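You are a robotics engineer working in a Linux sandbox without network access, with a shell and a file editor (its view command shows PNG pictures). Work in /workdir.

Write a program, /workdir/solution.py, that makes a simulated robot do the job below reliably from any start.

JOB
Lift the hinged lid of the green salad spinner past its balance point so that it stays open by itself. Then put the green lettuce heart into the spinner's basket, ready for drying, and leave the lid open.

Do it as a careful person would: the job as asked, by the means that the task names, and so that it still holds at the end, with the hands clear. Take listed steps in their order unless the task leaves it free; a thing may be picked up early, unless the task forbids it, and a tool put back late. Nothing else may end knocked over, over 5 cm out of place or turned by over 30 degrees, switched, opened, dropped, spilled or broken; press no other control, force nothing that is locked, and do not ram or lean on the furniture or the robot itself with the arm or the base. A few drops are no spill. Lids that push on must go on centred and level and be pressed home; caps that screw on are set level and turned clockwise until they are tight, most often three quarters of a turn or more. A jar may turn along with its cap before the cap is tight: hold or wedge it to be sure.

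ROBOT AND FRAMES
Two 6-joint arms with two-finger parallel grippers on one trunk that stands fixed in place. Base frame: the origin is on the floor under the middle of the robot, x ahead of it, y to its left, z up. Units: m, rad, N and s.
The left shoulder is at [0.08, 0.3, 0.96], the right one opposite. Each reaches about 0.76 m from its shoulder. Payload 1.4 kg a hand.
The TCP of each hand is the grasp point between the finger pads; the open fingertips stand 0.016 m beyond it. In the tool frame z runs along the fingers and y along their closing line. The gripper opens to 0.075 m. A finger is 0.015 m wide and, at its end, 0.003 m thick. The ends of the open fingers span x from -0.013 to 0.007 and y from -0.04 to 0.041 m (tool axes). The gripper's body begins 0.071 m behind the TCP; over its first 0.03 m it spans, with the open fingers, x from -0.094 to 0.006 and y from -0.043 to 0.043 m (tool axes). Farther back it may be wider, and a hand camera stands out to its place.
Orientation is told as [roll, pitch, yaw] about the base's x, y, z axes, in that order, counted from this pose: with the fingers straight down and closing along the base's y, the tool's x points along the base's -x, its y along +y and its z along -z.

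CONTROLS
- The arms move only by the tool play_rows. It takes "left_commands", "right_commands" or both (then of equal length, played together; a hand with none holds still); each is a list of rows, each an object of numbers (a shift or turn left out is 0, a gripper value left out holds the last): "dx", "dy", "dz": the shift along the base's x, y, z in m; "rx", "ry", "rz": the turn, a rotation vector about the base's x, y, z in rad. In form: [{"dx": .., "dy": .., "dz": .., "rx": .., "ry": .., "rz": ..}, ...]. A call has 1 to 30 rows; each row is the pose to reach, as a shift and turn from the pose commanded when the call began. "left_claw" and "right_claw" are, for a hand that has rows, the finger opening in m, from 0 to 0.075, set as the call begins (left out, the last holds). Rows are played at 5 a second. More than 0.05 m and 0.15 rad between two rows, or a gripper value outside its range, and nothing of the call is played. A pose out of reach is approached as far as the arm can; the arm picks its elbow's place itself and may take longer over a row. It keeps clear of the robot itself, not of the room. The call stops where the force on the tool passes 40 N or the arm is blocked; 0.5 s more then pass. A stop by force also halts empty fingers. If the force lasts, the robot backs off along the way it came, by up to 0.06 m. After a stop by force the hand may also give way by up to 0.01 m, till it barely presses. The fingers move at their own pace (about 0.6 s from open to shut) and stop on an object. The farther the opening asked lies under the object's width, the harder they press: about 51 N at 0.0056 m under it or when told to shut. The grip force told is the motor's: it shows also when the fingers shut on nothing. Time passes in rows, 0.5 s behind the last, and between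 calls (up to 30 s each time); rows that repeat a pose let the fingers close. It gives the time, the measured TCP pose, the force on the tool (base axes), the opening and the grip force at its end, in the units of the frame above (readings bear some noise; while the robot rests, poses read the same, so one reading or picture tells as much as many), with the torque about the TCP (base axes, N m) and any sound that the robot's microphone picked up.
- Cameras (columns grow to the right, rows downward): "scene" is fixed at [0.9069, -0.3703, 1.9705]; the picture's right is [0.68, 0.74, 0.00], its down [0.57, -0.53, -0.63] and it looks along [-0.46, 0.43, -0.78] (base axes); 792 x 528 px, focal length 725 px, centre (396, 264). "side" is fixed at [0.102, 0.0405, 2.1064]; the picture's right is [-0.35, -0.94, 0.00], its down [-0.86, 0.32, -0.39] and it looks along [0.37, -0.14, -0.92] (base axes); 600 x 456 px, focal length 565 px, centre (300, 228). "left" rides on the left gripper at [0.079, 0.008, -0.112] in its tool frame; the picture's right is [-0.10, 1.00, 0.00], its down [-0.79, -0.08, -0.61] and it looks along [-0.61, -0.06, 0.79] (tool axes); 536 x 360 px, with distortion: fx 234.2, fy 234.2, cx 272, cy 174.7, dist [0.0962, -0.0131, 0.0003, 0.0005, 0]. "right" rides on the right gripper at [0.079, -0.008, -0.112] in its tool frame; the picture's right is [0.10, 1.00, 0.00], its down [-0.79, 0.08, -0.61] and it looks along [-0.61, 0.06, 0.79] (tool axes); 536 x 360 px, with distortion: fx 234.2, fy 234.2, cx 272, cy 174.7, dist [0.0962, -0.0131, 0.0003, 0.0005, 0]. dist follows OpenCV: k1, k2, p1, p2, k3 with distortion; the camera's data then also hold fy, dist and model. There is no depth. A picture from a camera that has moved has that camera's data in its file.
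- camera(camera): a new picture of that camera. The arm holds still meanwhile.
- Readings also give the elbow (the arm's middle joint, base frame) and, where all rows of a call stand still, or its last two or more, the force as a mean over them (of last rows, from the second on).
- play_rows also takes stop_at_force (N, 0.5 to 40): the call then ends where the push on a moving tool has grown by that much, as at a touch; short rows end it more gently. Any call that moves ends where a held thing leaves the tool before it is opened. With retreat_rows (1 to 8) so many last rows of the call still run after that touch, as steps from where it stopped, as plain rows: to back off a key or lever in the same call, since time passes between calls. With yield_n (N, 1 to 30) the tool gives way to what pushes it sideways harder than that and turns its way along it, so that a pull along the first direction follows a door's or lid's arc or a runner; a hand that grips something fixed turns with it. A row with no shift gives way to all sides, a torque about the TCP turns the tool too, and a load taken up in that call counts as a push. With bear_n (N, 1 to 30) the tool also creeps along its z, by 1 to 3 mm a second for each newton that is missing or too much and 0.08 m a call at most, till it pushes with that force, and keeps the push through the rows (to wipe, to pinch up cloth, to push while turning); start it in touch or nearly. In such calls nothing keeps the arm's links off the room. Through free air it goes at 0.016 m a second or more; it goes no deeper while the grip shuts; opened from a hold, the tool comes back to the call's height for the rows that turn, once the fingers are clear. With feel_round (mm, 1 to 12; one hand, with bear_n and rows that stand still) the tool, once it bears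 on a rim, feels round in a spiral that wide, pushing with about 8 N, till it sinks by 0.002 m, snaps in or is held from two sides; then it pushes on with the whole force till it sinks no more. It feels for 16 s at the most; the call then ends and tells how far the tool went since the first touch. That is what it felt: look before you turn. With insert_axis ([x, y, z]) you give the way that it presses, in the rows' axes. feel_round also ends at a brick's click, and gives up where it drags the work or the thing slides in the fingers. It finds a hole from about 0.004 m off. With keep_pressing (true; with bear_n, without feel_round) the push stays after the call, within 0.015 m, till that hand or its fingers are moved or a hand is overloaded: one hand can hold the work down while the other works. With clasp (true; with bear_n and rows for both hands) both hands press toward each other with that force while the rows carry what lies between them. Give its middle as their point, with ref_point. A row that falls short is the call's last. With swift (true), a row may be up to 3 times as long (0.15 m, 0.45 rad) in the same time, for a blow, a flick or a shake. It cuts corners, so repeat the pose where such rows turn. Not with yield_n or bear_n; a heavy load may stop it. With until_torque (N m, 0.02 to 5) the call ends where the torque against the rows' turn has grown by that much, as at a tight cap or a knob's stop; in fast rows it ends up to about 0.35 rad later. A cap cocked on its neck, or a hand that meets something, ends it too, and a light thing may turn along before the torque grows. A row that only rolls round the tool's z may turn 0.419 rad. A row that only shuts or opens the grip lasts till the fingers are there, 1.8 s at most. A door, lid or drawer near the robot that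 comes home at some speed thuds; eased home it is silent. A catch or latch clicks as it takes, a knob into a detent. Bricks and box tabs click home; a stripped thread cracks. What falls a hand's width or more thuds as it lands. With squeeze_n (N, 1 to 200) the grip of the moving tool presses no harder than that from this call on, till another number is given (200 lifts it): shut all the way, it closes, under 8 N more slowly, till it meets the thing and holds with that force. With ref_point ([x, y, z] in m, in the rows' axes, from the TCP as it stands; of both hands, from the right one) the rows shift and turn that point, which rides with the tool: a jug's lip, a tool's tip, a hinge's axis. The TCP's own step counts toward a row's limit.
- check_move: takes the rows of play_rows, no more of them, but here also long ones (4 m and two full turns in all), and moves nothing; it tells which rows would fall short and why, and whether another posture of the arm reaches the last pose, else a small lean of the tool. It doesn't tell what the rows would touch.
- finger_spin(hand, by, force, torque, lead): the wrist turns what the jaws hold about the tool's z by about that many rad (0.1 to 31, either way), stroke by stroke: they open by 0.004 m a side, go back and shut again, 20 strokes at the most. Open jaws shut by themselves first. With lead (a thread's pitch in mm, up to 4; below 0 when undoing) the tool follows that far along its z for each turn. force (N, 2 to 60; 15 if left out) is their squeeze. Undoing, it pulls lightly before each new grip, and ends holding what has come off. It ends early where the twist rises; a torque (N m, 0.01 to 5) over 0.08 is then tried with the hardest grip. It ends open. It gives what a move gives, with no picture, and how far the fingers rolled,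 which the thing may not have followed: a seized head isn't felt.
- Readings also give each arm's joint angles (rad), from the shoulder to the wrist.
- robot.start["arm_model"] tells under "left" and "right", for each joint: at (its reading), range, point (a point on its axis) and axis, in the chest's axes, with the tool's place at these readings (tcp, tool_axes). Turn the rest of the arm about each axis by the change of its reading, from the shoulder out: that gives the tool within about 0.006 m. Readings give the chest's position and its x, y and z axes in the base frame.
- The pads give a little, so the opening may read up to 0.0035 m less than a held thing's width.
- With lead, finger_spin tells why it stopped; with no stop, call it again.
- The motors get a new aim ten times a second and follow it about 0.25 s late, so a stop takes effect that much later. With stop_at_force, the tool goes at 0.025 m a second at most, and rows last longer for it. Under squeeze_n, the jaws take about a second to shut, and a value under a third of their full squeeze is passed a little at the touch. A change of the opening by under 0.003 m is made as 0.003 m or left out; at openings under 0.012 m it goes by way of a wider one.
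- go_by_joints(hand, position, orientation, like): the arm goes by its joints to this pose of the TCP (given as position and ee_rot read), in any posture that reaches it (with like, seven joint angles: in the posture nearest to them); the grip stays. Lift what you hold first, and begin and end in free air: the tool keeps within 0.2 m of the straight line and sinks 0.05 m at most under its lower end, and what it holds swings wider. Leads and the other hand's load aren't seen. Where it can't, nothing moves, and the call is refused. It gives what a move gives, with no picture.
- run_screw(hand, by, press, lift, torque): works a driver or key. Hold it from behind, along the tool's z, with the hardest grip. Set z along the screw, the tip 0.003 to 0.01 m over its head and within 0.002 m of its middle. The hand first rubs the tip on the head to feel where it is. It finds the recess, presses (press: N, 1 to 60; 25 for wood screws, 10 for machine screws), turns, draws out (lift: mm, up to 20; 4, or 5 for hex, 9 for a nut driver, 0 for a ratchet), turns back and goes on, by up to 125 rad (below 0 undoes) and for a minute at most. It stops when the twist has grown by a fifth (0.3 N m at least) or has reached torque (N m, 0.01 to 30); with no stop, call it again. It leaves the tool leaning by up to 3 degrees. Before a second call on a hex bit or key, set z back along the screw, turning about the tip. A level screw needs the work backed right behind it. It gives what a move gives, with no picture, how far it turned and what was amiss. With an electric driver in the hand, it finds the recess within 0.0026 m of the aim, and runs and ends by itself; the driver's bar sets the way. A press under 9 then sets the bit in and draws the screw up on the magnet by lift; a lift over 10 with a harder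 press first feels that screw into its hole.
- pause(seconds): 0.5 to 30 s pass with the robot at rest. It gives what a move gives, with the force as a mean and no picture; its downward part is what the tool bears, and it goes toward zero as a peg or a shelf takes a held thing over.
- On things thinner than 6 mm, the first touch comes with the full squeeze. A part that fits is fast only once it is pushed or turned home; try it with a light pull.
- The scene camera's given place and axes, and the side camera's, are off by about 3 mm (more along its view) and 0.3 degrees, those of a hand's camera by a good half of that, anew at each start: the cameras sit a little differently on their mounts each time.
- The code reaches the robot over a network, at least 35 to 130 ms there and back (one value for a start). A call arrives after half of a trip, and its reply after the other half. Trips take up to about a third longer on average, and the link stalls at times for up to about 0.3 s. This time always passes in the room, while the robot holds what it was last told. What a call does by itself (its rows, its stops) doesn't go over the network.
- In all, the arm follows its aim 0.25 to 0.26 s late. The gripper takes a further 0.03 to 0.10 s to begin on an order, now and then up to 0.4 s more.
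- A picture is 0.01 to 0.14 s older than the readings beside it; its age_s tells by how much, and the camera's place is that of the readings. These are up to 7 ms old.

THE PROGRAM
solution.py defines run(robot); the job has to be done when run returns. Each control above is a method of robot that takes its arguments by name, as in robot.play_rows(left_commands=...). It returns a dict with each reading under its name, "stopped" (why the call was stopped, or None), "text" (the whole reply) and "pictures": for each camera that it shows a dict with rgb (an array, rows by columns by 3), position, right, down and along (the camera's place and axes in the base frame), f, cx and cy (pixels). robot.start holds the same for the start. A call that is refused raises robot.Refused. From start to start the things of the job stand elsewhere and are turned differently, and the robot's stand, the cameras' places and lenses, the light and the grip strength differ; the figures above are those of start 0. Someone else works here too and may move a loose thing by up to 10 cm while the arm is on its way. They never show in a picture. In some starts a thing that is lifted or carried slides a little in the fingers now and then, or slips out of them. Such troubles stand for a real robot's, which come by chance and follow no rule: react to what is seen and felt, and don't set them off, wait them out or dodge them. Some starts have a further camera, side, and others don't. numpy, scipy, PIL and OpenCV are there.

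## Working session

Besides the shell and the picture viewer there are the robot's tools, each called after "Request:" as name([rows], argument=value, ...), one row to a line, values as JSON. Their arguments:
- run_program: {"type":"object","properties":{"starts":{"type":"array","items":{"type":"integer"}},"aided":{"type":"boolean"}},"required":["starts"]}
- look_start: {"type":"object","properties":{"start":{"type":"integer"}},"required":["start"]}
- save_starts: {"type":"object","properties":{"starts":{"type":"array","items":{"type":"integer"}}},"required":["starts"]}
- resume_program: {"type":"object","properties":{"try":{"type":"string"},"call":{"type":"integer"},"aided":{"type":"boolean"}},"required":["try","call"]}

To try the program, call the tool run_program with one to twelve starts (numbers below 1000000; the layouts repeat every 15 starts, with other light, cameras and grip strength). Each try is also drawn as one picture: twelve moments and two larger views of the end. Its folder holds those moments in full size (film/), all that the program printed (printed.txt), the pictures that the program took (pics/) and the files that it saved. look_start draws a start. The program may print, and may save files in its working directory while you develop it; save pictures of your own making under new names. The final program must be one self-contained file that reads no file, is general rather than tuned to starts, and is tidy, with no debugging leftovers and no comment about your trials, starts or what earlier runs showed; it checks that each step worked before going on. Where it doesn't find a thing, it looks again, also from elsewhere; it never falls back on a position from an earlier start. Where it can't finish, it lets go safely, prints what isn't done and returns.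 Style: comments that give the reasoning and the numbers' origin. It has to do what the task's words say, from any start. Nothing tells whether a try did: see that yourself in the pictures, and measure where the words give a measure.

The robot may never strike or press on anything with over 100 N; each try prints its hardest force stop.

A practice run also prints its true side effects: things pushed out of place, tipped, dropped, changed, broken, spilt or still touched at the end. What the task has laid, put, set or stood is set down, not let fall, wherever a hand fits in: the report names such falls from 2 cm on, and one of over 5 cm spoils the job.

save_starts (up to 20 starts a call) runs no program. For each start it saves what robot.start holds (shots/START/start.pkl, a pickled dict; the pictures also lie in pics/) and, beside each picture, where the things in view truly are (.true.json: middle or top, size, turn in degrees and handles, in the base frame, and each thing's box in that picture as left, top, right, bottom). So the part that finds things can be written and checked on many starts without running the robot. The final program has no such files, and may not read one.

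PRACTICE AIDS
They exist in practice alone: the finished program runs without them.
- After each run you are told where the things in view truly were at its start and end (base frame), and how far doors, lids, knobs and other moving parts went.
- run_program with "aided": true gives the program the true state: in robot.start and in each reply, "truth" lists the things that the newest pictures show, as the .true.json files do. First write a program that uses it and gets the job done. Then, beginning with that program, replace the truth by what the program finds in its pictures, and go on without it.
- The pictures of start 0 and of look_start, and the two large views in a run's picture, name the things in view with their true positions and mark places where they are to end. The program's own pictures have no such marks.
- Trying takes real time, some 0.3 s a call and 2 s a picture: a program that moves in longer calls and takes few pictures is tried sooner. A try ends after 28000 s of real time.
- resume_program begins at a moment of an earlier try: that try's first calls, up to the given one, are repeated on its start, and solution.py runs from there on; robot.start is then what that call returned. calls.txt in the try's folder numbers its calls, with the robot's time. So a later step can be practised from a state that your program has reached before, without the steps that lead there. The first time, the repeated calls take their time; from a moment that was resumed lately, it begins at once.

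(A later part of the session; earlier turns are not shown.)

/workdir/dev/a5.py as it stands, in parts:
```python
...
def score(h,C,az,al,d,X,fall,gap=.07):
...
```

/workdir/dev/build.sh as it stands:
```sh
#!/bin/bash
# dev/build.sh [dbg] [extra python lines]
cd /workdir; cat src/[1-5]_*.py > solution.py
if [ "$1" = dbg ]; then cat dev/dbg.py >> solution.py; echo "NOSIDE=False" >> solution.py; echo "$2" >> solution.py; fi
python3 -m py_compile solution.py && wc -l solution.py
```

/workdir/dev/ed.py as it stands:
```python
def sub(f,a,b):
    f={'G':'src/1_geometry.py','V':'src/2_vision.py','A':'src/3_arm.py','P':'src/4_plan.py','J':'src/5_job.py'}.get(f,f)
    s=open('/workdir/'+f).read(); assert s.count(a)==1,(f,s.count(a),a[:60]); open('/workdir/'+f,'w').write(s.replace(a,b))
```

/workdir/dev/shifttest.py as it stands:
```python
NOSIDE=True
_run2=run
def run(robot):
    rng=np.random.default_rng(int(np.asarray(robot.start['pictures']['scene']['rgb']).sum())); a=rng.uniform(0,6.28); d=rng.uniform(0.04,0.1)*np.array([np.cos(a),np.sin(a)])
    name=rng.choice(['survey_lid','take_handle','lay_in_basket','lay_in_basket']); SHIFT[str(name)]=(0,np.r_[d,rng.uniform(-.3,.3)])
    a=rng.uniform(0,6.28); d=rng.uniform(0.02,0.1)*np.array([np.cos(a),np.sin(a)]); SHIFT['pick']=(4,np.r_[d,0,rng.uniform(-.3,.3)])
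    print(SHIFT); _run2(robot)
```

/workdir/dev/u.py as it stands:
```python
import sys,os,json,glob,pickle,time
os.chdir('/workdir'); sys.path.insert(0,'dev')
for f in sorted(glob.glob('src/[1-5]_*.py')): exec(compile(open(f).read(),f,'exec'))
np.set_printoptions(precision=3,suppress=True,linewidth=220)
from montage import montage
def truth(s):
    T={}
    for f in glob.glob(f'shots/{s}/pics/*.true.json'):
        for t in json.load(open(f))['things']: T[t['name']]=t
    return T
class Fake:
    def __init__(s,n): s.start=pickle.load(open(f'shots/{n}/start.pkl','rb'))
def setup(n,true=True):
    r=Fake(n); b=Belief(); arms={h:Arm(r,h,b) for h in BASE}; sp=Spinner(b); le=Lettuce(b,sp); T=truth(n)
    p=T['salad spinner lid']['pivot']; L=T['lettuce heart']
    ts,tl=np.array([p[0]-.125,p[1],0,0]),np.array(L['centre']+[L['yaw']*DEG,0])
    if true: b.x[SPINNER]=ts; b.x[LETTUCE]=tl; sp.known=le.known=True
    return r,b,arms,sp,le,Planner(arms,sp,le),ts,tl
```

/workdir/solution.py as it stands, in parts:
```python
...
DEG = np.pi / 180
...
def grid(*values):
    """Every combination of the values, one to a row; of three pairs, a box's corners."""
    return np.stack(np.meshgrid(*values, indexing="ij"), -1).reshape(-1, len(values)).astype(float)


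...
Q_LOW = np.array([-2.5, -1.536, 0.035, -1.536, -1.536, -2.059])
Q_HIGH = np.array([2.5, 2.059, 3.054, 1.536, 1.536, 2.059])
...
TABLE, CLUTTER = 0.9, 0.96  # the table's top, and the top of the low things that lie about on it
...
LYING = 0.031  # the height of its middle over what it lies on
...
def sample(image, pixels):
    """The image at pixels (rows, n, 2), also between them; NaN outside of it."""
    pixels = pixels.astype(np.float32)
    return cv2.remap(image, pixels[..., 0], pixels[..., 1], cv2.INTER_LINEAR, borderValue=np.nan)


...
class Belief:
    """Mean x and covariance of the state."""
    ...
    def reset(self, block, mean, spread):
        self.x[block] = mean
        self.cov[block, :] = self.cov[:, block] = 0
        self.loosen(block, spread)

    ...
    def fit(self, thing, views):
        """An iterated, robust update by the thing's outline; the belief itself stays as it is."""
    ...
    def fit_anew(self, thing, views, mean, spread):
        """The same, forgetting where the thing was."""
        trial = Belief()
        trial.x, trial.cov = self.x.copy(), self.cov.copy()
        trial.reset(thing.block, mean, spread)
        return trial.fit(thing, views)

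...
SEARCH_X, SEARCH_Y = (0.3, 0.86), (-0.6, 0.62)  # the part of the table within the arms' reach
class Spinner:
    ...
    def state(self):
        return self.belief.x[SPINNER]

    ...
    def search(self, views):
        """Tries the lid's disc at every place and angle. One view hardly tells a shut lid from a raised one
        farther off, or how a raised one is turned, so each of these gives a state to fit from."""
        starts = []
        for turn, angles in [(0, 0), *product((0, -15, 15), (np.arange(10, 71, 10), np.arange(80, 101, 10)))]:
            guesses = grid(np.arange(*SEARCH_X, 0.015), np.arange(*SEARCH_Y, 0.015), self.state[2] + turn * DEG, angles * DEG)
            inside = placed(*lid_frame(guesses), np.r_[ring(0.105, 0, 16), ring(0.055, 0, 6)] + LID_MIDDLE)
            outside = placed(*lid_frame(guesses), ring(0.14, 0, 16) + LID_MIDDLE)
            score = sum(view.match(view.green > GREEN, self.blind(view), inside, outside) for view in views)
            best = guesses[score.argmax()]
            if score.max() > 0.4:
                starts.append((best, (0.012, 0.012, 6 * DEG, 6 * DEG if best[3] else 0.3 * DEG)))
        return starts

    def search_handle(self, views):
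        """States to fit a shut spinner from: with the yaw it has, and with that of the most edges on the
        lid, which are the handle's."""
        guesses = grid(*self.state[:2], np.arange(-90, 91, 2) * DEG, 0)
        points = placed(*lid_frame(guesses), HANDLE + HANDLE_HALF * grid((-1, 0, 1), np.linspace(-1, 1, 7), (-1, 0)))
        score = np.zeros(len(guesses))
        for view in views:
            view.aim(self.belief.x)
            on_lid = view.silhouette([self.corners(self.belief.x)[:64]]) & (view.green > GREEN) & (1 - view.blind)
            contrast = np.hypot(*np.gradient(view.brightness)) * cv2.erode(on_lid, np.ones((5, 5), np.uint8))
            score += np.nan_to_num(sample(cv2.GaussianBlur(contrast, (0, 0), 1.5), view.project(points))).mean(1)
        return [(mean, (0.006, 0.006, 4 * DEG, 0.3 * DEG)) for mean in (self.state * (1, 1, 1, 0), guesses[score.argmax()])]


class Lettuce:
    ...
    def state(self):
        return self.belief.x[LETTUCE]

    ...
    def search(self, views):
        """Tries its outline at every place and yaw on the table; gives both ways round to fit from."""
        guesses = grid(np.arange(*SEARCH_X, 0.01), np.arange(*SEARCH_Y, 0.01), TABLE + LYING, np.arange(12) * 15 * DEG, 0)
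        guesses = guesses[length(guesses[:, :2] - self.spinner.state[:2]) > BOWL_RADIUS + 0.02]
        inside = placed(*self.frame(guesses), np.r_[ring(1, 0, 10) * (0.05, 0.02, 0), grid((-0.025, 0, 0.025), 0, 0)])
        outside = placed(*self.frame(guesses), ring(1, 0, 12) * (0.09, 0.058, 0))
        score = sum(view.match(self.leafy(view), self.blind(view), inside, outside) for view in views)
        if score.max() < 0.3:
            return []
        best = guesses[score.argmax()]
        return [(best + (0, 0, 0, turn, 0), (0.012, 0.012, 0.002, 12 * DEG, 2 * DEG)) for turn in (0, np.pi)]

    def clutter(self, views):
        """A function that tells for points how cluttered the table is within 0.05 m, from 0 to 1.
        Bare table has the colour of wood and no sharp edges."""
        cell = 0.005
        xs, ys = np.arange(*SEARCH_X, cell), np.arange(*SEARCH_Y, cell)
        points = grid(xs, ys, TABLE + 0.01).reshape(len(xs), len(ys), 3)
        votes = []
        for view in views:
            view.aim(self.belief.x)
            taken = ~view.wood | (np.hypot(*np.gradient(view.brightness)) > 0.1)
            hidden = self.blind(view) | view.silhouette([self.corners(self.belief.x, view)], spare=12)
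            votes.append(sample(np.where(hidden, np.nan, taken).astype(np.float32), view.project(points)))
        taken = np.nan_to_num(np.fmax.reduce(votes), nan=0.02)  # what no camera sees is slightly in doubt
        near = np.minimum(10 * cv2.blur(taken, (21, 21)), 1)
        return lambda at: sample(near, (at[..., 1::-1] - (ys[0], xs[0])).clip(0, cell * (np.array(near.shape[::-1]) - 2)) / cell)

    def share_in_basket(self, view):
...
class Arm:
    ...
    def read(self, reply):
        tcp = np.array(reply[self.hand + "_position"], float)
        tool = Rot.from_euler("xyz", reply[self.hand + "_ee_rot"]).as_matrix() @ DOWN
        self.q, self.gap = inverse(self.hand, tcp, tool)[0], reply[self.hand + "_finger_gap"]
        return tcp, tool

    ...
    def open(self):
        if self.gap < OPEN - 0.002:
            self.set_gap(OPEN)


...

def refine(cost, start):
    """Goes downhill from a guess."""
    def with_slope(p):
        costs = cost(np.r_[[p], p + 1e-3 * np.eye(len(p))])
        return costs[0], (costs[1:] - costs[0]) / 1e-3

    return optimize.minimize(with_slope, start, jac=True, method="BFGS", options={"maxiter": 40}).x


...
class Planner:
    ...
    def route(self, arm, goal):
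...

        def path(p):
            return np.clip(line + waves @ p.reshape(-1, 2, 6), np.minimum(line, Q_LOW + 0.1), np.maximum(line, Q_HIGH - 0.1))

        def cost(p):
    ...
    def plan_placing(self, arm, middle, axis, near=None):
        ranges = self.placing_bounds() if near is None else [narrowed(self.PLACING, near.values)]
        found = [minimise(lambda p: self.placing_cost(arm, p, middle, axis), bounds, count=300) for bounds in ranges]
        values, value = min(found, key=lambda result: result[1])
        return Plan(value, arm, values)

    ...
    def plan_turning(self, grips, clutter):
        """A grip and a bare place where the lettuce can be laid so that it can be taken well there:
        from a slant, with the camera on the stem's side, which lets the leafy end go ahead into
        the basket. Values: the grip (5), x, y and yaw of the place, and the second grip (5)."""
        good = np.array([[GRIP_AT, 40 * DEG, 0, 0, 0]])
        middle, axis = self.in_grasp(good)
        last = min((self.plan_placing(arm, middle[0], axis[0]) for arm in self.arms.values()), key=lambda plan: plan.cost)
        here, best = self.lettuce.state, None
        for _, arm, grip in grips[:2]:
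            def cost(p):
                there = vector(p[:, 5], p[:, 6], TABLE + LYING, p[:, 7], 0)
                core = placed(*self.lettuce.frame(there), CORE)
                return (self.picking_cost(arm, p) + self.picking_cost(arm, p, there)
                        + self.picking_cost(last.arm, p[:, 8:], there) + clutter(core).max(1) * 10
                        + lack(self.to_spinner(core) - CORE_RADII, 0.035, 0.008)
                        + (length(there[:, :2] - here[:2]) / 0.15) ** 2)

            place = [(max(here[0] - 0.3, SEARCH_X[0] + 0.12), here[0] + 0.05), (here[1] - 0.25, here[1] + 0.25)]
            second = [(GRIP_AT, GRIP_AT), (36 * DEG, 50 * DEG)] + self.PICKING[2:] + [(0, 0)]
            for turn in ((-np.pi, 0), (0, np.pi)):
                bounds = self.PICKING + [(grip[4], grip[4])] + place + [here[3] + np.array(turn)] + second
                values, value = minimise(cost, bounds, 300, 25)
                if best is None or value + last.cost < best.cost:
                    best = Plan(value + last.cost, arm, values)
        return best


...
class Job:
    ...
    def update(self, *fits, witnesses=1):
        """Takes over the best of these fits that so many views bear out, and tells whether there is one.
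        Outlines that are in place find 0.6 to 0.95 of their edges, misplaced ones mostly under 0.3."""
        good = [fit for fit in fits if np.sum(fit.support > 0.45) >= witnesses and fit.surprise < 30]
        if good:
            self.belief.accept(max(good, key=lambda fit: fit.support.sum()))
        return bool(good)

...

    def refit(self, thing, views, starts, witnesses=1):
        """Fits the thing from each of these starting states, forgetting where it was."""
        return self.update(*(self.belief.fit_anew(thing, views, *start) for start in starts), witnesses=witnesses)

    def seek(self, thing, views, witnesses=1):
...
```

```bash
cd /workdir; cat > /tmp/e5.py <<'E'
import sys,re; sys.path.insert(0,'dev')
from ed import sub
sub('V','''        trial = Belief()
        trial.x, trial.cov = self.x.copy(), self.cov.copy()
        trial.reset(thing.block, mean, spread)
        return trial.fit(thing, views)''','''        fresh = Belief()
        fresh.x, fresh.cov = self.x.copy(), self.cov.copy()
        fresh.reset(thing.block, mean, spread)
        return fresh.fit(thing, views)''')
sub('V','''        starts = []
        for turn, angles in [(0, 0), *product((0, -15, 15), (np.arange(10, 71, 10), np.arange(80, 101, 10)))]:
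            guesses = grid(np.arange(*SEARCH_X, 0.015), np.arange(*SEARCH_Y, 0.015), self.state[2] + turn * DEG, angles * DEG)
''','''        xs, ys, seeds = np.arange(*SEARCH_X, 0.015), np.arange(*SEARCH_Y, 0.015), []
        for turn, angles in [(0, 0), *product((0, -15, 15), (np.arange(10, 71, 10), np.arange(80, 101, 10)))]:
            guesses = grid(xs, ys, self.state[2] + turn * DEG, angles * DEG)
''')
sub('V','''                starts.append((best, (0.012, 0.012, 6 * DEG, 6 * DEG if best[3] else 0.3 * DEG)))
        return starts
''','''                seeds.append((best, (0.012, 0.012, 6 * DEG, 6 * DEG if best[3] else 0.3 * DEG)))
        return seeds
''')
sub('V','''        return [(mean, (0.006, 0.006, 4 * DEG, 0.3 * DEG)) for mean in (self.state * (1, 1, 1, 0), guesses[score.argmax()])]
''','''        spread = 0.006, 0.006, 4 * DEG, 0.3 * DEG
        return [(self.state * (1, 1, 1, 0), spread), (guesses[score.argmax()], spread)]
''')
sub('V','''        guesses = grid(np.arange(*SEARCH_X, 0.01), np.arange(*SEARCH_Y, 0.01), TABLE + LYING, np.arange(12) * 15 * DEG, 0)
''','''        xs, ys = np.arange(*SEARCH_X, 0.01), np.arange(*SEARCH_Y, 0.01)
        guesses = grid(xs, ys, TABLE + LYING, np.arange(0, 180, 15) * DEG, 0)
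''')
sub('V','''        return lambda at: sample(near, (at[..., 1::-1] - (ys[0], xs[0])).clip(0, cell * (np.array(near.shape[::-1]) - 2)) / cell)
''','''        return lambda at: sample(near, ((at[..., 1::-1] - (ys[0], xs[0])) / cell).clip(0, (len(ys) - 2, len(xs) - 2)))
''')
sub('P','''        def path(p):
            return np.clip(line + waves @ p.reshape(-1, 2, 6), np.minimum(line, Q_LOW + 0.1), np.maximum(line, Q_HIGH - 0.1))
''','''        low, high = np.minimum(line, Q_LOW + 0.1), np.maximum(line, Q_HIGH - 0.1)

        def path(p):
            return np.clip(line + waves @ p.reshape(-1, 2, 6), low, high)
''')
sub('P','''0.04)

        low, high = np.minimum''','''0.04)
        low, high = np.minimum''')
sub('P','''        last = min((self.plan_placing(arm, middle[0], axis[0]) for arm in self.arms.values()), key=lambda plan: plan.cost)
''','''        placings = [self.plan_placing(arm, middle[0], axis[0]) for arm in self.arms.values()]
        last = min(placings, key=lambda plan: plan.cost)
''')
sub('J','''    def refit(self, thing, views, starts, witnesses=1):
        """Fits the thing from each of these starting states, forgetting where it was."""
        return self.update(*(self.belief.fit_anew(thing, views, *start) for start in starts), witnesses=witnesses)
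''','''    def refit(self, thing, views, seeds, witnesses=1):
        """Fits the thing from each seed, a state and its spread, forgetting where it was."""
        return self.update(*(self.belief.fit_anew(thing, views, *seed) for seed in seeds), witnesses=witnesses)
''')
sub('P','''def refine(cost, start):''','''def refine(cost, guess):''')
sub('P','''optimize.minimize(with_slope, start,''','''optimize.minimize(with_slope, guess,''')
E
python3 /tmp/e5.py; dev/build.sh; awk 'length>120{print FILENAME": "FNR": "length}' src/*.py; python3 - <<'E'
import re
s=open('/workdir/solution.py').read()
for m in re.finditer(r'""".*?"""|#[^\n]*',s,flags=re.S): print(s.count('\n',0,m.start())+1,' '.join(m[0].strip('"').split()))
E
```

```text
1526 solution.py
1 Open the salad spinner's lid and lay the lettuce heart in its basket. The lid has no overhang to hook, and its handle swings out of reach, so both arms open it: one raises it a little by the handle, the other goes under it and pushes it over. The lettuce is then taken lightly near its middle, turned on the table first if need be, and set down in the basket. The hands lie up to 25 mm and 6 degrees from where they are read. One Kalman filter therefore holds the places of the things together with the errors of arms and cameras; every picture corrects it by fitting the things' outlines. Poses are chosen anew each time for reach and clearance. Lengths are in m, angles in rad.
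25 Rotation matrices about x, y or z for an array of angles.
41 Points (n, 3) of a frame, or of a stack of frames, in the outer frame.
59 Every combination of the values, one to a row; of three pairs, a box's corners.
64 Distance to a box or cylinder, from how far a point lies beyond each of its bounds.
68 # ---------------------------------------------------------------- the arms
69 # Links and joint ranges are those of robot.start["arm_model"]. The joints as used here: turn,
70 # shoulder, elbow, wrist pitch, wrist yaw (0 = straight) and roll.
77 # tool axes at roll = pitch = yaw = 0
82 The tool, tilted up from straight down towards a heading, then swung aside and rolled.
91 TCP, tool axes, and the places of elbow and wrist-pitch joint; q may be a stack.
104 Joints for a stack of poses, and the elbow's bend; a bend below 0 means out of reach.
107 # = Ry(pitch) Rx(yaw) Rz(roll)
123 The gripper as spheres (x, y, z, radius) in tool axes, measured in pictures of it.
131 # the camera stands out on a stalk
136 # Parts of the list that body() gives, which runs from the fingertips to the shoulder.
141 Centres (..., n, 3) and radii (n) of spheres that cover gripper, wrist and arm.
152 # ---------------------------------------------------------------- the things
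153 # Sizes are measured in pictures. A spinner is (x, y of its axis, yaw, lid angle); at yaw 0 the
154 # hinge is on its far side and the crank on its right.
155 # the table's top, and the top of the low things that lie about on it
157 # the basket within the bowl
161 # In the lid's frame, which has its origin on the hinge:
164 # Gearbox with crank, in the spinner's frame:
167 # The lettuce's x runs from its stem to its leafy end. The profile (x, radius) is that of its green
168 # part; the pale stem end, 0.012 long, can't be told from wood.
172 # spheres that cover all of it
174 # the height of its middle over what it lies on
178 Origin and axes of the lid; the spinner or the angle may be a stack.
185 Distance of points (..., n, 3) from the lid.
192 Distance from the sides of basket and bowl, and from the gearbox.
207 # ---------------------------------------------------------------- pictures
208 # The filter's state: spinner; lettuce (x, y, z, yaw, pitch); for each arm six joint offsets and a
209 # shift; for each fixed camera a shift and a turn.
212 # greenness of lid and leaves is 0.1 to 0.4, that of wood, white and grey below 0
216 Where the tool is by the state x when the joints read q.
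228 The image at pixels (rows, n, 2), also between them; NaN outside of it.
234 One picture and its camera. What the arms hide in it is marked as blind.
241 # The centre is given from the picture's corner; arrays count from the first pixel's middle.
245 # Ratios bear changes of light; the 20 keeps grain in the dark from counting as colour.
250 # What falls outward across each kind of edge. Leaves, lit or black with shade, lie near -65.
262 Puts the camera where the state x has it.
276 # the polynomial holds only in the picture
281 The pixels that these convex parts cover, with some to spare round them.
290 Two wedge-shaped fingers on a rail and a housing.
299 The 0.012 more closes the gaps between the spheres and allows for the arm's error.
305 Samples, 4 px apart, on the outline of convex parts (lists of corners' indices). Gives for each part the weights that mix the corners into its samples, and their outward normals. Samples that lie within another part are left out.
328 How far along each normal the nearest edge of that kind lies; NaN where there is none.
332 # over 2 px, outward
335 # from green to anything else; a shaded edge shows its colour farther in
340 # from the white basket to something at least a tenth darker
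342 # between two shades of green
350 For each guess, how well its inside points fall on the mask and its outside points beside it. 1 is perfect; what is hidden counts neither for nor against.
359 # ---------------------------------------------------------------- the filter
361 Mean x and covariance of the state.
365 # 3 mm and 0.3 degrees off, as the robot's description says
377 Makes an arm's error as uncertain as it is before any look. The joints' offsets make up the 2 to 6 degrees at the hand, but cancel at the TCP to some 4 mm when the fingers point down, as they do in the posture q.
387 Play and flex change with the posture, by about 1.5 mm and 0.4 degrees for a rad.
391 Samples the thing's outline in one view and seeks the edges that go with it. Gives the edges' distances (px), their slopes by the state, the distance that still counts as a hit, the number of hits that would be full support, and how far edges were sought.
412 # Seek as far as the state is in doubt at first, and only within the tolerance at last.
419 # A short piece of the outline proves little.
424 An iterated, robust update by the thing's outline; the belief itself stays as it is.
435 # Neighbouring samples err alike, so a view counts as 25 of them at the most.
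448 The same, forgetting where the thing was.
458 # support: for each view the share of the outline in sight that has its edge.
459 # surprise: the squared length of the correction, in standard deviations.
461 # the part of the table within the arms' reach
465 How the spinner shows in pictures: by lid and handle, and when open by the basket's rim.
469 # lid, handle and rim among the corners
483 Lid, bowl and gearbox as convex parts.
498 # from below, the bowl hides what is seen across its top
511 Tries the lid's disc at every place and angle. One view hardly tells a shut lid from a raised one farther off, or how a raised one is turned, so each of these gives a state to fit from.
525 States to fit a shut spinner from: with the yaw it has, and with that of the most edges on the lid, which are the handle's.
540 How the lettuce shows in pictures. While it is held, its state is its pose in a frame that rides with the hand and was the base frame at the moment of the grip.
557 Middle and axes of the held lettuce in tool axes.
562 The state of the held lettuce after a swing between the jaws.
578 # At the stem the green ends along that half of the first ring which faces the camera.
589 Leaves have far less blue in them (a lack of 0.45 to 0.7) than green paint (under 0.3).
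593 Tries its outline at every place and yaw on the table; gives both ways round to fit from.
606 A function that tells for points how cluttered the table is within 0.05 m, from 0 to 1. Bare table has the colour of wood and no sharp edges.
617 # what no camera sees is slightly in doubt
622 The leaves seen through the basket's opening, as a share of what a whole lettuce shows there.
626 # The green gearbox reaches a little way into the basket.
632 # ---------------------------------------------------------------- moving
634 A step did not work. The job is taken up again from what can be seen then.
637 # The longest step (m, rad) from one row to the next; rows are 0.2 s apart.
642 Works in read joints; the belief turns true poses into them and back.
650 # how far the command has got ahead of the joints since then
659 A picture comes without readings, but its camera's place tells them.
668 Joints for true poses, and their margin (rad) to the nearest limit or to a stretched arm.
675 Joints that reach this point with the tool leaning outward no more than the wrist needs.
686 Plays one row for each posture. The rows count from the pose read, not from the pose commanded, so that the arm's sag, which lies between the two, is made up for by itself. Gives the number of rows played: a call ends early at a row that is out of reach.
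711 Goes through these postures, evenly in the joints from one to the next.
720 # a call takes no more rows
721 # Rows that fell short at the very end are a joint's limit, and trying again wouldn't help.
728 Goes through true poses. Friction leaves the tool up to 0.01 m short of the last one, so it is aimed at again until it is within the distance asked. Where aiming again gains nothing, the tool touches something, and more of it would only wind up the soft joints.
745 Moves straight by this much.
753 Takes back the lead that the command has gained by pushing. Otherwise the wound-up joints would go on pushing while the hand draws back.
761 Under a force limit the jaws take a second or two to shut.
772 # ---------------------------------------------------------------- planning
774 The cost of having less than is wanted, at the worst point of a path: 1 for a lack of one scale.
779 Differential evolution. The cost takes a stack of guesses; gives the best and its cost.
794 Goes downhill from a guess.
803 Bounds for mending a plan rather than making a new one.
809 Poses (n, k) that leave n poses by k steps back along the fingers and up. Higher up the wrist can't bend so far down, so the tool leans outward by the angles given.
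816 # The handle is held at this lid angle while the other hand goes under the lid; the opening, 0.08 m
817 # high there, takes the shut fingers with 0.025 m to spare above them.
819 # the balance point is near 88 degrees, but the hinge's friction holds the lid there
820 # The lettuce is gripped a little towards its stem. At its middle it leaves each finger only 0.004 m;
821 # much farther out, its weight swings it round in so light a grip.
828 Chooses poses by the belief as it stands. A plan is a few numbers from which the poses follow, so that they move along with every later correction of the belief.
830 # tilt, side, roll
831 # the lettuce's x and y in the basket, its drop
832 # the way out: back, lean
833 # along its axis, pitch, roll
834 # lean on the way out
843 Distance from the spinner without its lid, taken as solid.
849 How far an arm and its load stay from each obstacle (last axis), for moves through the air.
856 # where it gets to if it swings down
861 # it could be anywhere on the table
866 The cost of carrying the lettuce along paths. It rolls about as far as it falls, so it is to stay low till it is near the basket, and well within the table, whose edge lies 0.23 m before the spinner's axis.
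878 Postures that lead to the goal: the straight line in the joints, bent by a half and a whole sine wave where it would come within 0.04 m of something. Only its ends may lie closer.
903 A posture from which the hand camera sees the target from 0.3 m and this steeply from above. The picture's free part lies 15 degrees from the fingers' direction, and far to both sides.
919 # The lid
921 The handle is pinched by its ends. The jaws then close along the hinge, so the handle can turn between them, and the tool's tilt (p: with the lid shut, at the handover) is free.
943 The shut fingertips bear on the lid's underside. p: their place on it (two numbers) and the tool's heading and tilt, first at the handover and then with the lid open, and its roll.
949 # The tips make a face of 0.02 by 0.006 m, of which the corner nearest to the lid touches.
955 first is the lid's angle while the hand goes under it; lifter, the spheres of what holds it.
969 # Far from the hinge and near the middle line the least force shoves the loose spinner.
982 Plans for the lifting and the pushing hand, with the arms shared out in the better way.
990 # The lettuce
992 From the pose that sets the lettuce down, out to the one over the basket. middle and axis are the lettuce's in tool axes.
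1002 The margin of the joints, the room round the hand and round the lettuce, and how far the lettuce's middle sinks when it is let go.
1008 # A fingertip that meets the floor does no harm, so the floor counts as 0.012 m lower.
1021 The hand fits with its camera to the left, to the right or below: each is tried for itself.
1033 TCP and tool axes in the lettuce's frame. p[4] turns the camera to the stem (0) or away (pi). A rolled hand grips less deeply, or its lower finger would meet the table.
1039 The lettuce's middle and axis in tool axes.
1044 From the grip out to the pose for the first close look.
1059 # Other things lie on the table, though hardly within 0.1 m of the lettuce.
1067 The arms and flips with which the lettuce can be taken at all, the easiest first.
1079 The grip is chosen together with the way into the basket: the hand is nearly as big as the basket, and only some grips let the lettuce down to its floor.
1093 A grip and a bare place where the lettuce can be laid so that it can be taken well there: from a slant, with the camera on the stem's side, which lets the leafy end go ahead into the basket. Values: the grip (5), x, y and yaw of the place, and the second grip (5).
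1120 # ---------------------------------------------------------------- the job
1121 # N; the lettuce keeps a dent from about 14 N on
1122 # clearly past the balance point
1127 It is 0.04 m wide near its stem and 0.07 m at the most.
1139 # the plan of the last grip on the lettuce, and where it lay
1146 # Moving about
1160 Drawn back, raised and turned outward, an arm is clear of the table and hides little. One that holds the lettuce stays over the table.
1169 # a hand that hangs by the table's edge first goes straight up
1173 # Looking
1192 Takes over the best of these fits that so many views bear out, and tells whether there is one. Outlines that are in place find 0.6 to 0.95 of their edges, misplaced ones mostly under 0.3.
1200 A hand's view tells where the thing is from that hand, and that it hasn't been moved. Where it shows too little, the fixed cameras can still vouch for the latter.
1207 Fits the thing from each seed, a state and its spread, forgetting where it was.
1211 Searches these views for the thing, wherever it may be now.
1215 Views of the fixed cameras and then, while more are asked for, of one part of the table after another.
1222 It takes two views: in one, a disc looks the same at two different tilts.
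1233 The spinner stands loose, so working its lid may also shift and turn it a little.
1237 # The lid
1239 # it stands ajar already, held by its hinge
1259 This look shows the arm's error before the hand comes near.
1289 # the arm sags under the lid
1293 Rather than let it fall shut.
1307 The pose with the fingertips this angle below the lid as it stands.
1312 The fingertips stop just short of the lid: pushing a lid that is held would shove the spinner.
1331 The soft arm gives way to the hinge's friction; what the lid lacks is pushed for again.
1351 # The lettuce
1355 # all views together tell best which end is the stem
1360 If it lies so that no grip would suit the basket, it is first laid down another way round.
1365 # A cost of 6 stands for about 0.009 m of room and a drop of 0.02 m.
1380 The jaws open only 0.015 m wider than the lettuce, so the hand comes in with a look at each step.
1407 After a move that was stopped: jaws that have lost the lettuce take a moment to shut.
1415 It may slide or swing between the fingers. Gives its middle and axis in tool axes.
1425 # it slides down between the jaws rather than falls
1446 The last resort of a hand that can't take the lettuce back.
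1466 # a look from above the basket, and one with the lettuce half way in
1481 From above: are there leaves in it, and is the lid still open?
1489 Does what is still to be done. A thing that was moved may have been taken for an error of the arm that looked at it, so what is known of those errors counts as in doubt again.
1499 # it may have got into the basket already
```

```bash
cd /workdir; dev/build.sh dbg "$(cat dev/shifttest.py)"; python3 dev/dry.py '[1]' 2>&1 | tail -1
```

```text
1625 solution.py
1 ok lift l 0.3 push 0.5; pick l 8.6; turn l 3.9; pick r 2.5 | 130s cpu 23s worst -1 let_go_of_handle rest min 34 ends 35 339
```

Request:
run_program(starts=[60,62,64,73,126,131])

```text
start 60: the program ran to its end; ended at 232 s after 119 calls; force stops 0; side effects: none; picture: runs/019_start60/film.png
truly, at the start (base frame, m): salad spinner lid middle [0.545, 0.05, 1.072], turned to -0.0 degrees (shut 0.0, open 100.0); lettuce heart middle [0.53, 0.252, 0.931], turned -172.0 degrees; felt waxing pad middle [0.374, 0.42, 0.925], turned 97.0 degrees; market tray middle [0.5, -0.45, 0.93], turned 90.0 degrees; spinner basket middle [0.55, 0.05, 0.986], turned to 0.0 degrees (shut 0.0, open 360.0); salad spinner middle [0.55, 0.035, 0.983], turned -90.0 degrees; comfrey packet middle [0.58, 0.57, 0.909], turned 86.0 degrees; salad spinner crank middle [0.55, -0.145, 0.977], turned to 0.0 degrees (shut 0.0, open 360.0)
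truly, at the end (base frame, m): salad spinner lid middle [0.677, 0.065, 1.2], turned to 97.4 degrees (shut 0.0, open 100.0); lettuce heart middle [0.561, 0.063, 0.985], turned -72.0 degrees; spinner basket top [0.534, 0.055, 0.954], turned -85.0 degrees; felt waxing pad middle [0.374, 0.42, 0.925], turned 97.0 degrees; market tray middle [0.5, -0.45, 0.93], turned 90.0 degrees; salad spinner crank middle [0.548, -0.139, 0.977], turned to 0.3 degrees (shut 0.0, open 360.0)
truly, parts that move: salad spinner lid turns from 0 (shut) to 100 (open) degrees: -0 at the start, -0 to 97.5 on the way, 97.4 at the end; spinner basket turns from 0 (shut) to 360 (open) degrees: 0 at the start, 0 to 0 on the way, 0 at the end; salad spinner crank turns from 0 (shut) to 360 (open) degrees: 0 at the start, -0.9 to 0.3 on the way, 0.3 at the end; bottle capper lever turns from 0 (shut) to 53 (open) degrees: -0 at the start, -0 to -0 on the way, -0 at the end; spinner basket turns from 0 (shut) to 360 (open) degrees: 0 at the start, -3.7 to 0 on the way, -3.7 at the end; soap press lever turns from 0 (shut) to 53 (open) degrees: -0 at the start, -0 to -0 on the way, -0 at the end; spinner basket turns from 0 (shut) to 360 (open) degrees: 1 at the start, 1 to 1 on the way, 1 at the end
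{'take_handle': (0, array([-0.039, -0.085,  0.156])), 'pick': (4, array([ 0.008, -0.09 ,  0.   , -0.178]))}
Setback: the salad spinner isn't where it was.
Setback: the lettuce heart isn't where it was.
The lid stands open.
The lettuce lies in the basket.

start 62: the program ran to its end; ended at 206 s after 113 calls; force stops 0; side effects: none; picture: runs/019_start62/film.png
truly, at the start (base frame, m): salad spinner lid middle [0.545, 0.0, 1.072], turned to -0.0 degrees (shut 0.0, open 100.0); lettuce heart middle [0.618, 0.183, 0.931], turned 171.0 degrees; felt waxing pad middle [0.564, 0.37, 0.925], turned 97.0 degrees; market tray middle [0.5, -0.5, 0.93], turned 90.0 degrees; comfrey packet middle [0.58, 0.52, 0.909], turned 86.0 degrees; spinner basket middle [0.55, 0.0, 0.986], turned to 0.0 degrees (shut 0.0, open 360.0); salad spinner middle [0.55, -0.015, 0.983], turned -90.0 degrees; salad spinner crank middle [0.55, -0.195, 0.977], turned to 0.0 degrees (shut 0.0, open 360.0)
truly, at the end (base frame, m): salad spinner lid middle [0.69, -0.004, 1.2], turned to 98.3 degrees (shut 0.0, open 100.0); lettuce heart middle [0.577, 0.007, 0.985], turned -76.0 degrees; spinner basket top [0.545, 0.001, 0.954], turned -92.0 degrees; market tray middle [0.5, -0.5, 0.93], turned 90.0 degrees; felt waxing pad middle [0.564, 0.37, 0.925], turned 97.0 degrees; salad spinner crank middle [0.539, -0.194, 0.977], turned to -0.0 degrees (shut 0.0, open 360.0); comfrey packet middle [0.58, 0.52, 0.909], turned 86.0 degrees
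truly, parts that move: salad spinner lid turns from 0 (shut) to 100 (open) degrees: -0 at the start, -0 to 98.4 on the way, 98.3 at the end; spinner basket turns from 0 (shut) to 360 (open) degrees: 0 at the start, 0 to 0 on the way, 0 at the end; salad spinner crank turns from 0 (shut) to 360 (open) degrees: 0 at the start, 0 to 0 on the way, -0 at the end; bottle capper lever turns from 0 (shut) to 53 (open) degrees: -0 at the start, -0 to -0 on the way, -0 at the end; soap press lever turns from 0 (shut) to 53 (open) degrees: -0 at the start, -0 to -0 on the way, -0 at the end; spinner basket turns from 0 (shut) to 360 (open) degrees: 0 at the start, 0 to 0 on the way, -0 at the end
{'survey_lid': (0, array([ 0.001, -0.05 , -0.206])), 'pick': (4, array([ 0.031, -0.086,  0.   , -0.093]))}
Setback: the salad spinner isn't where it was.
Setback: the lettuce heart isn't where it was.
The lid stands open.
The lettuce lies in the basket.

start 64: the program ran to its end; ended at 191 s after 113 calls; force stops 0; side effects: none; picture: runs/019_start64/film.png
truly, at the start (base frame, m): salad spinner lid middle [0.545, 0.0, 1.072], turned to -0.0 degrees (shut 0.0, open 100.0); lettuce heart middle [0.694, 0.227, 0.931], turned -44.0 degrees; felt waxing pad middle [0.545, 0.37, 0.925], turned 97.0 degrees; market tray middle [0.5, -0.5, 0.93], turned 90.0 degrees; comfrey packet middle [0.58, 0.52, 0.909], turned 86.0 degrees; spinner basket middle [0.55, 0.0, 0.986], turned to 0.0 degrees (shut 0.0, open 360.0); salad spinner middle [0.55, -0.015, 0.983], turned -90.0 degrees; salad spinner crank middle [0.55, -0.195, 0.977], turned to 0.0 degrees (shut 0.0, open 360.0)
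truly, at the end (base frame, m): salad spinner lid middle [0.689, -0.002, 1.2], turned to 95.9 degrees (shut 0.0, open 100.0); lettuce heart middle [0.573, 0.017, 0.985], turned -52.0 degrees; spinner basket top [0.55, 0.001, 0.954], turned -93.0 degrees; market tray middle [0.5, -0.5, 0.93], turned 90.0 degrees; felt waxing pad middle [0.545, 0.37, 0.925], turned 97.0 degrees; salad spinner crank middle [0.545, -0.193, 0.977], turned to -0.3 degrees (shut 0.0, open 360.0); comfrey packet middle [0.58, 0.52, 0.909], turned 86.0 degrees
truly, parts that move: salad spinner lid turns from 0 (shut) to 100 (open) degrees: -0 at the start, -0 to 95.9 on the way, 95.9 at the end; spinner basket turns from 0 (shut) to 360 (open) degrees: 0 at the start, 0 to 0 on the way, 0 at the end; salad spinner crank turns from 0 (shut) to 360 (open) degrees: 0 at the start, -0.3 to 0 on the way, -0.3 at the end; bottle capper lever turns from 0 (shut) to 53 (open) degrees: -0 at the start, -0 to -0 on the way, -0 at the end; soap press lever turns from 0 (shut) to 53 (open) degrees: -0 at the start, -0 to -0 on the way, -0 at the end; spinner basket turns from 0 (shut) to 360 (open) degrees: 0 at the start, -1.2 to 0 on the way, -1.2 at the end
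{'lay_in_basket': (0, array([ 0.042, -0.049,  0.234])), 'pick': (4, array([ 0.048, -0.025,  0.   , -0.256]))}
Setback: the lettuce heart isn't where it was.
Setback: the salad spinner isn't where it was.
Setback: the left arm doesn't get along its way.
The lid stands open.
The lettuce lies in the basket.

start 73: the program ran to its end; ended at 129 s after 75 calls; force stops 0; side effects: none; picture: runs/019_start73/film.png
truly, at the start (base frame, m): salad spinner lid middle [0.545, 0.0, 1.072], turned to -0.0 degrees (shut 0.0, open 100.0); lettuce heart middle [0.626, 0.268, 0.931], turned 17.0 degrees; felt waxing pad middle [0.46, 0.339, 0.925], turned 97.0 degrees; market tray middle [0.5, -0.5, 0.93], turned 90.0 degrees; comfrey packet middle [0.58, 0.52, 0.909], turned 86.0 degrees; spinner basket middle [0.55, 0.0, 0.986], turned to 0.0 degrees (shut 0.0, open 360.0); salad spinner crank middle [0.55, -0.195, 0.977], turned to 0.0 degrees (shut 0.0, open 360.0); salad spinner middle [0.55, -0.015, 0.983], turned -90.0 degrees
truly, at the end (base frame, m): salad spinner lid middle [0.692, -0.005, 1.2], turned to 98.0 degrees (shut 0.0, open 100.0); lettuce heart middle [0.531, 0.001, 0.984], turned 84.0 degrees; felt waxing pad middle [0.46, 0.339, 0.925], turned 97.0 degrees; market tray middle [0.5, -0.5, 0.93], turned 90.0 degrees; salad spinner crank middle [0.54, -0.193, 0.977], turned to -0.3 degrees (shut 0.0, open 360.0); comfrey packet middle [0.58, 0.52, 0.909], turned 86.0 degrees
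truly, parts that move: salad spinner lid turns from 0 (shut) to 100 (open) degrees: -0 at the start, -0 to 98.2 on the way, 98 at the end; spinner basket turns from 0 (shut) to 360 (open) degrees: 0 at the start, -1 to 0 on the way, -1 at the end; salad spinner crank turns from 0 (shut) to 360 (open) degrees: 0 at the start, -0.3 to 0 on the way, -0.3 at the end; bottle capper lever turns from 0 (shut) to 53 (open) degrees: -0 at the start, -0 to -0 on the way, -0 at the end; soap press lever turns from 0 (shut) to 53 (open) degrees: -0 at the start, -0 to -0 on the way, -0 at the end; spinner basket turns from 0 (shut) to 360 (open) degrees: 0 at the start, 0 to 0 on the way, 0 at the end; spinner basket turns from 0 (shut) to 360 (open) degrees: 0 at the start, -1 to 0 on the way, -1 at the end; spinner basket turns from 0 (shut) to 360 (open) degrees: 0 at the start, 0 to 0 on the way, 0 at the end
{'lay_in_basket': (0, array([-0.048, -0.053, -0.141])), 'pick': (4, array([ 0.006,  0.065,  0.   , -0.231]))}
Setback: the lettuce heart isn't where it was.
Setback: the left arm was stopped: stopped in row 23 (left hand): the held thing left the tool; the commanded pose is now the measured one.
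The lid stands open.
The lettuce lies in the basket.

start 126: the program ran to its end; ended at 244 s after 114 calls; force stops 0; side effects: spinner was pushed out of place; picture: runs/019_start126/film.png
truly, at the start (base frame, m): salad spinner lid middle [0.595, -0.15, 1.072], turned to -0.0 degrees (shut 0.0, open 100.0); lettuce heart middle [0.524, 0.094, 0.931], turned 71.0 degrees; felt waxing pad middle [0.414, 0.22, 0.925], turned 97.0 degrees; salad spinner crank middle [0.6, -0.345, 0.977], turned to 0.0 degrees (shut 0.0, open 360.0); salad spinner middle [0.6, -0.165, 0.983], turned -90.0 degrees; comfrey packet middle [0.63, 0.37, 0.909], turned 86.0 degrees; market tray middle [0.55, -0.65, 0.93], turned 90.0 degrees
truly, at the end (base frame, m): salad spinner lid middle [0.694, -0.093, 1.199], turned to 99.3 degrees (shut 0.0, open 100.0); lettuce heart middle [0.568, -0.101, 0.985], turned -38.0 degrees; spinner basket top [0.55, -0.118, 0.954], turned -81.0 degrees; felt waxing pad middle [0.414, 0.22, 0.925], turned 97.0 degrees; salad spinner crank middle [0.584, -0.31, 0.977], turned to -0.2 degrees (shut 0.0, open 360.0); spinner basket middle [0.55, -0.118, 0.986], turned to -0.8 degrees (shut 0.0, open 360.0)
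truly, parts that move: salad spinner lid turns from 0 (shut) to 100 (open) degrees: -0 at the start, -0 to 99.3 on the way, 99.3 at the end; salad spinner crank turns from 0 (shut) to 360 (open) degrees: 0 at the start, -0.2 to 0 on the way, -0.2 at the end; soap press lever turns from 0 (shut) to 53 (open) degrees: -0 at the start, -0 to -0 on the way, -0 at the end; spinner basket turns from 0 (shut) to 360 (open) degrees: 0 at the start, 0 to 0 on the way, -0 at the end; bottle capper lever turns from 0 (shut) to 53 (open) degrees: -0 at the start, -0 to -0 on the way, -0 at the end; spinner basket turns from 0 (shut) to 360 (open) degrees: -0 at the start, -0 to -0 on the way, -0 at the end; spinner basket turns from 0 (shut) to 360 (open) degrees: -0 at the start, -0 to -0 on the way, -0 at the end; spinner basket turns from 0 (shut) to 360 (open) degrees: 0 at the start, 0 to 0 on the way, 0 at the end
{'lay_in_basket': (0, array([0.047, 0.015, 0.282])), 'pick': (4, array([ 0.023, -0.068,  0.   ,  0.108]))}
Setback: the lettuce heart isn't where it was.
Setback: the salad spinner isn't where it was.
The lid stands open.
The lettuce lies in the basket.

start 131: the program ran to its end; ended at 182 s after 100 calls; force stops 0; side effects: none; picture: runs/019_start131/film.png
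truly, at the start (base frame, m): salad spinner lid middle [0.545, -0.1, 1.072], turned to -0.0 degrees (shut 0.0, open 100.0); lettuce heart middle [0.423, 0.144, 0.931], turned 28.0 degrees; felt waxing pad middle [0.46, 0.315, 0.925], turned 97.0 degrees; market tray middle [0.5, -0.6, 0.93], turned 90.0 degrees; comfrey packet middle [0.58, 0.42, 0.909], turned 86.0 degrees; salad spinner crank middle [0.55, -0.295, 0.977], turned to 0.0 degrees (shut 0.0, open 360.0)
truly, at the end (base frame, m): salad spinner lid middle [0.691, -0.105, 1.2], turned to 96.9 degrees (shut 0.0, open 100.0); lettuce heart middle [0.586, -0.1, 0.985], turned 88.0 degrees; spinner basket top [0.55, -0.099, 0.954], turned -92.0 degrees; felt waxing pad middle [0.46, 0.315, 0.925], turned 97.0 degrees; salad spinner crank middle [0.542, -0.294, 0.977], turned to 0.0 degrees (shut 0.0, open 360.0); market tray middle [0.5, -0.6, 0.93], turned 90.0 degrees; comfrey packet middle [0.58, 0.42, 0.909], turned 86.0 degrees
truly, parts that move: salad spinner lid turns from 0 (shut) to 100 (open) degrees: -0 at the start, -0 to 96.9 on the way, 96.9 at the end; salad spinner crank turns from 0 (shut) to 360 (open) degrees: 0 at the start, 0 to 0 on the way, 0 at the end; spinner basket turns from 0 (shut) to 360 (open) degrees: 0 at the start, 0 to 0 on the way, -0 at the end; soap press lever turns from 0 (shut) to 53 (open) degrees: -0 at the start, -0 to -0 on the way, -0 at the end; bottle capper lever turns from 0 (shut) to 53 (open) degrees: -0 at the start, -0 to -0 on the way, -0 at the end; spinner basket turns from 0 (shut) to 360 (open) degrees: -0 at the start, -0 to -0 on the way, 0 at the end
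{'take_handle': (0, array([ 0.039,  0.037, -0.129])), 'pick': (4, array([-0.015, -0.074,  0.   , -0.24 ]))}
Setback: the salad spinner isn't where it was.
Setback: the lettuce heart isn't where it was.
The lid stands open.
The lettuce lies in the basket.
```

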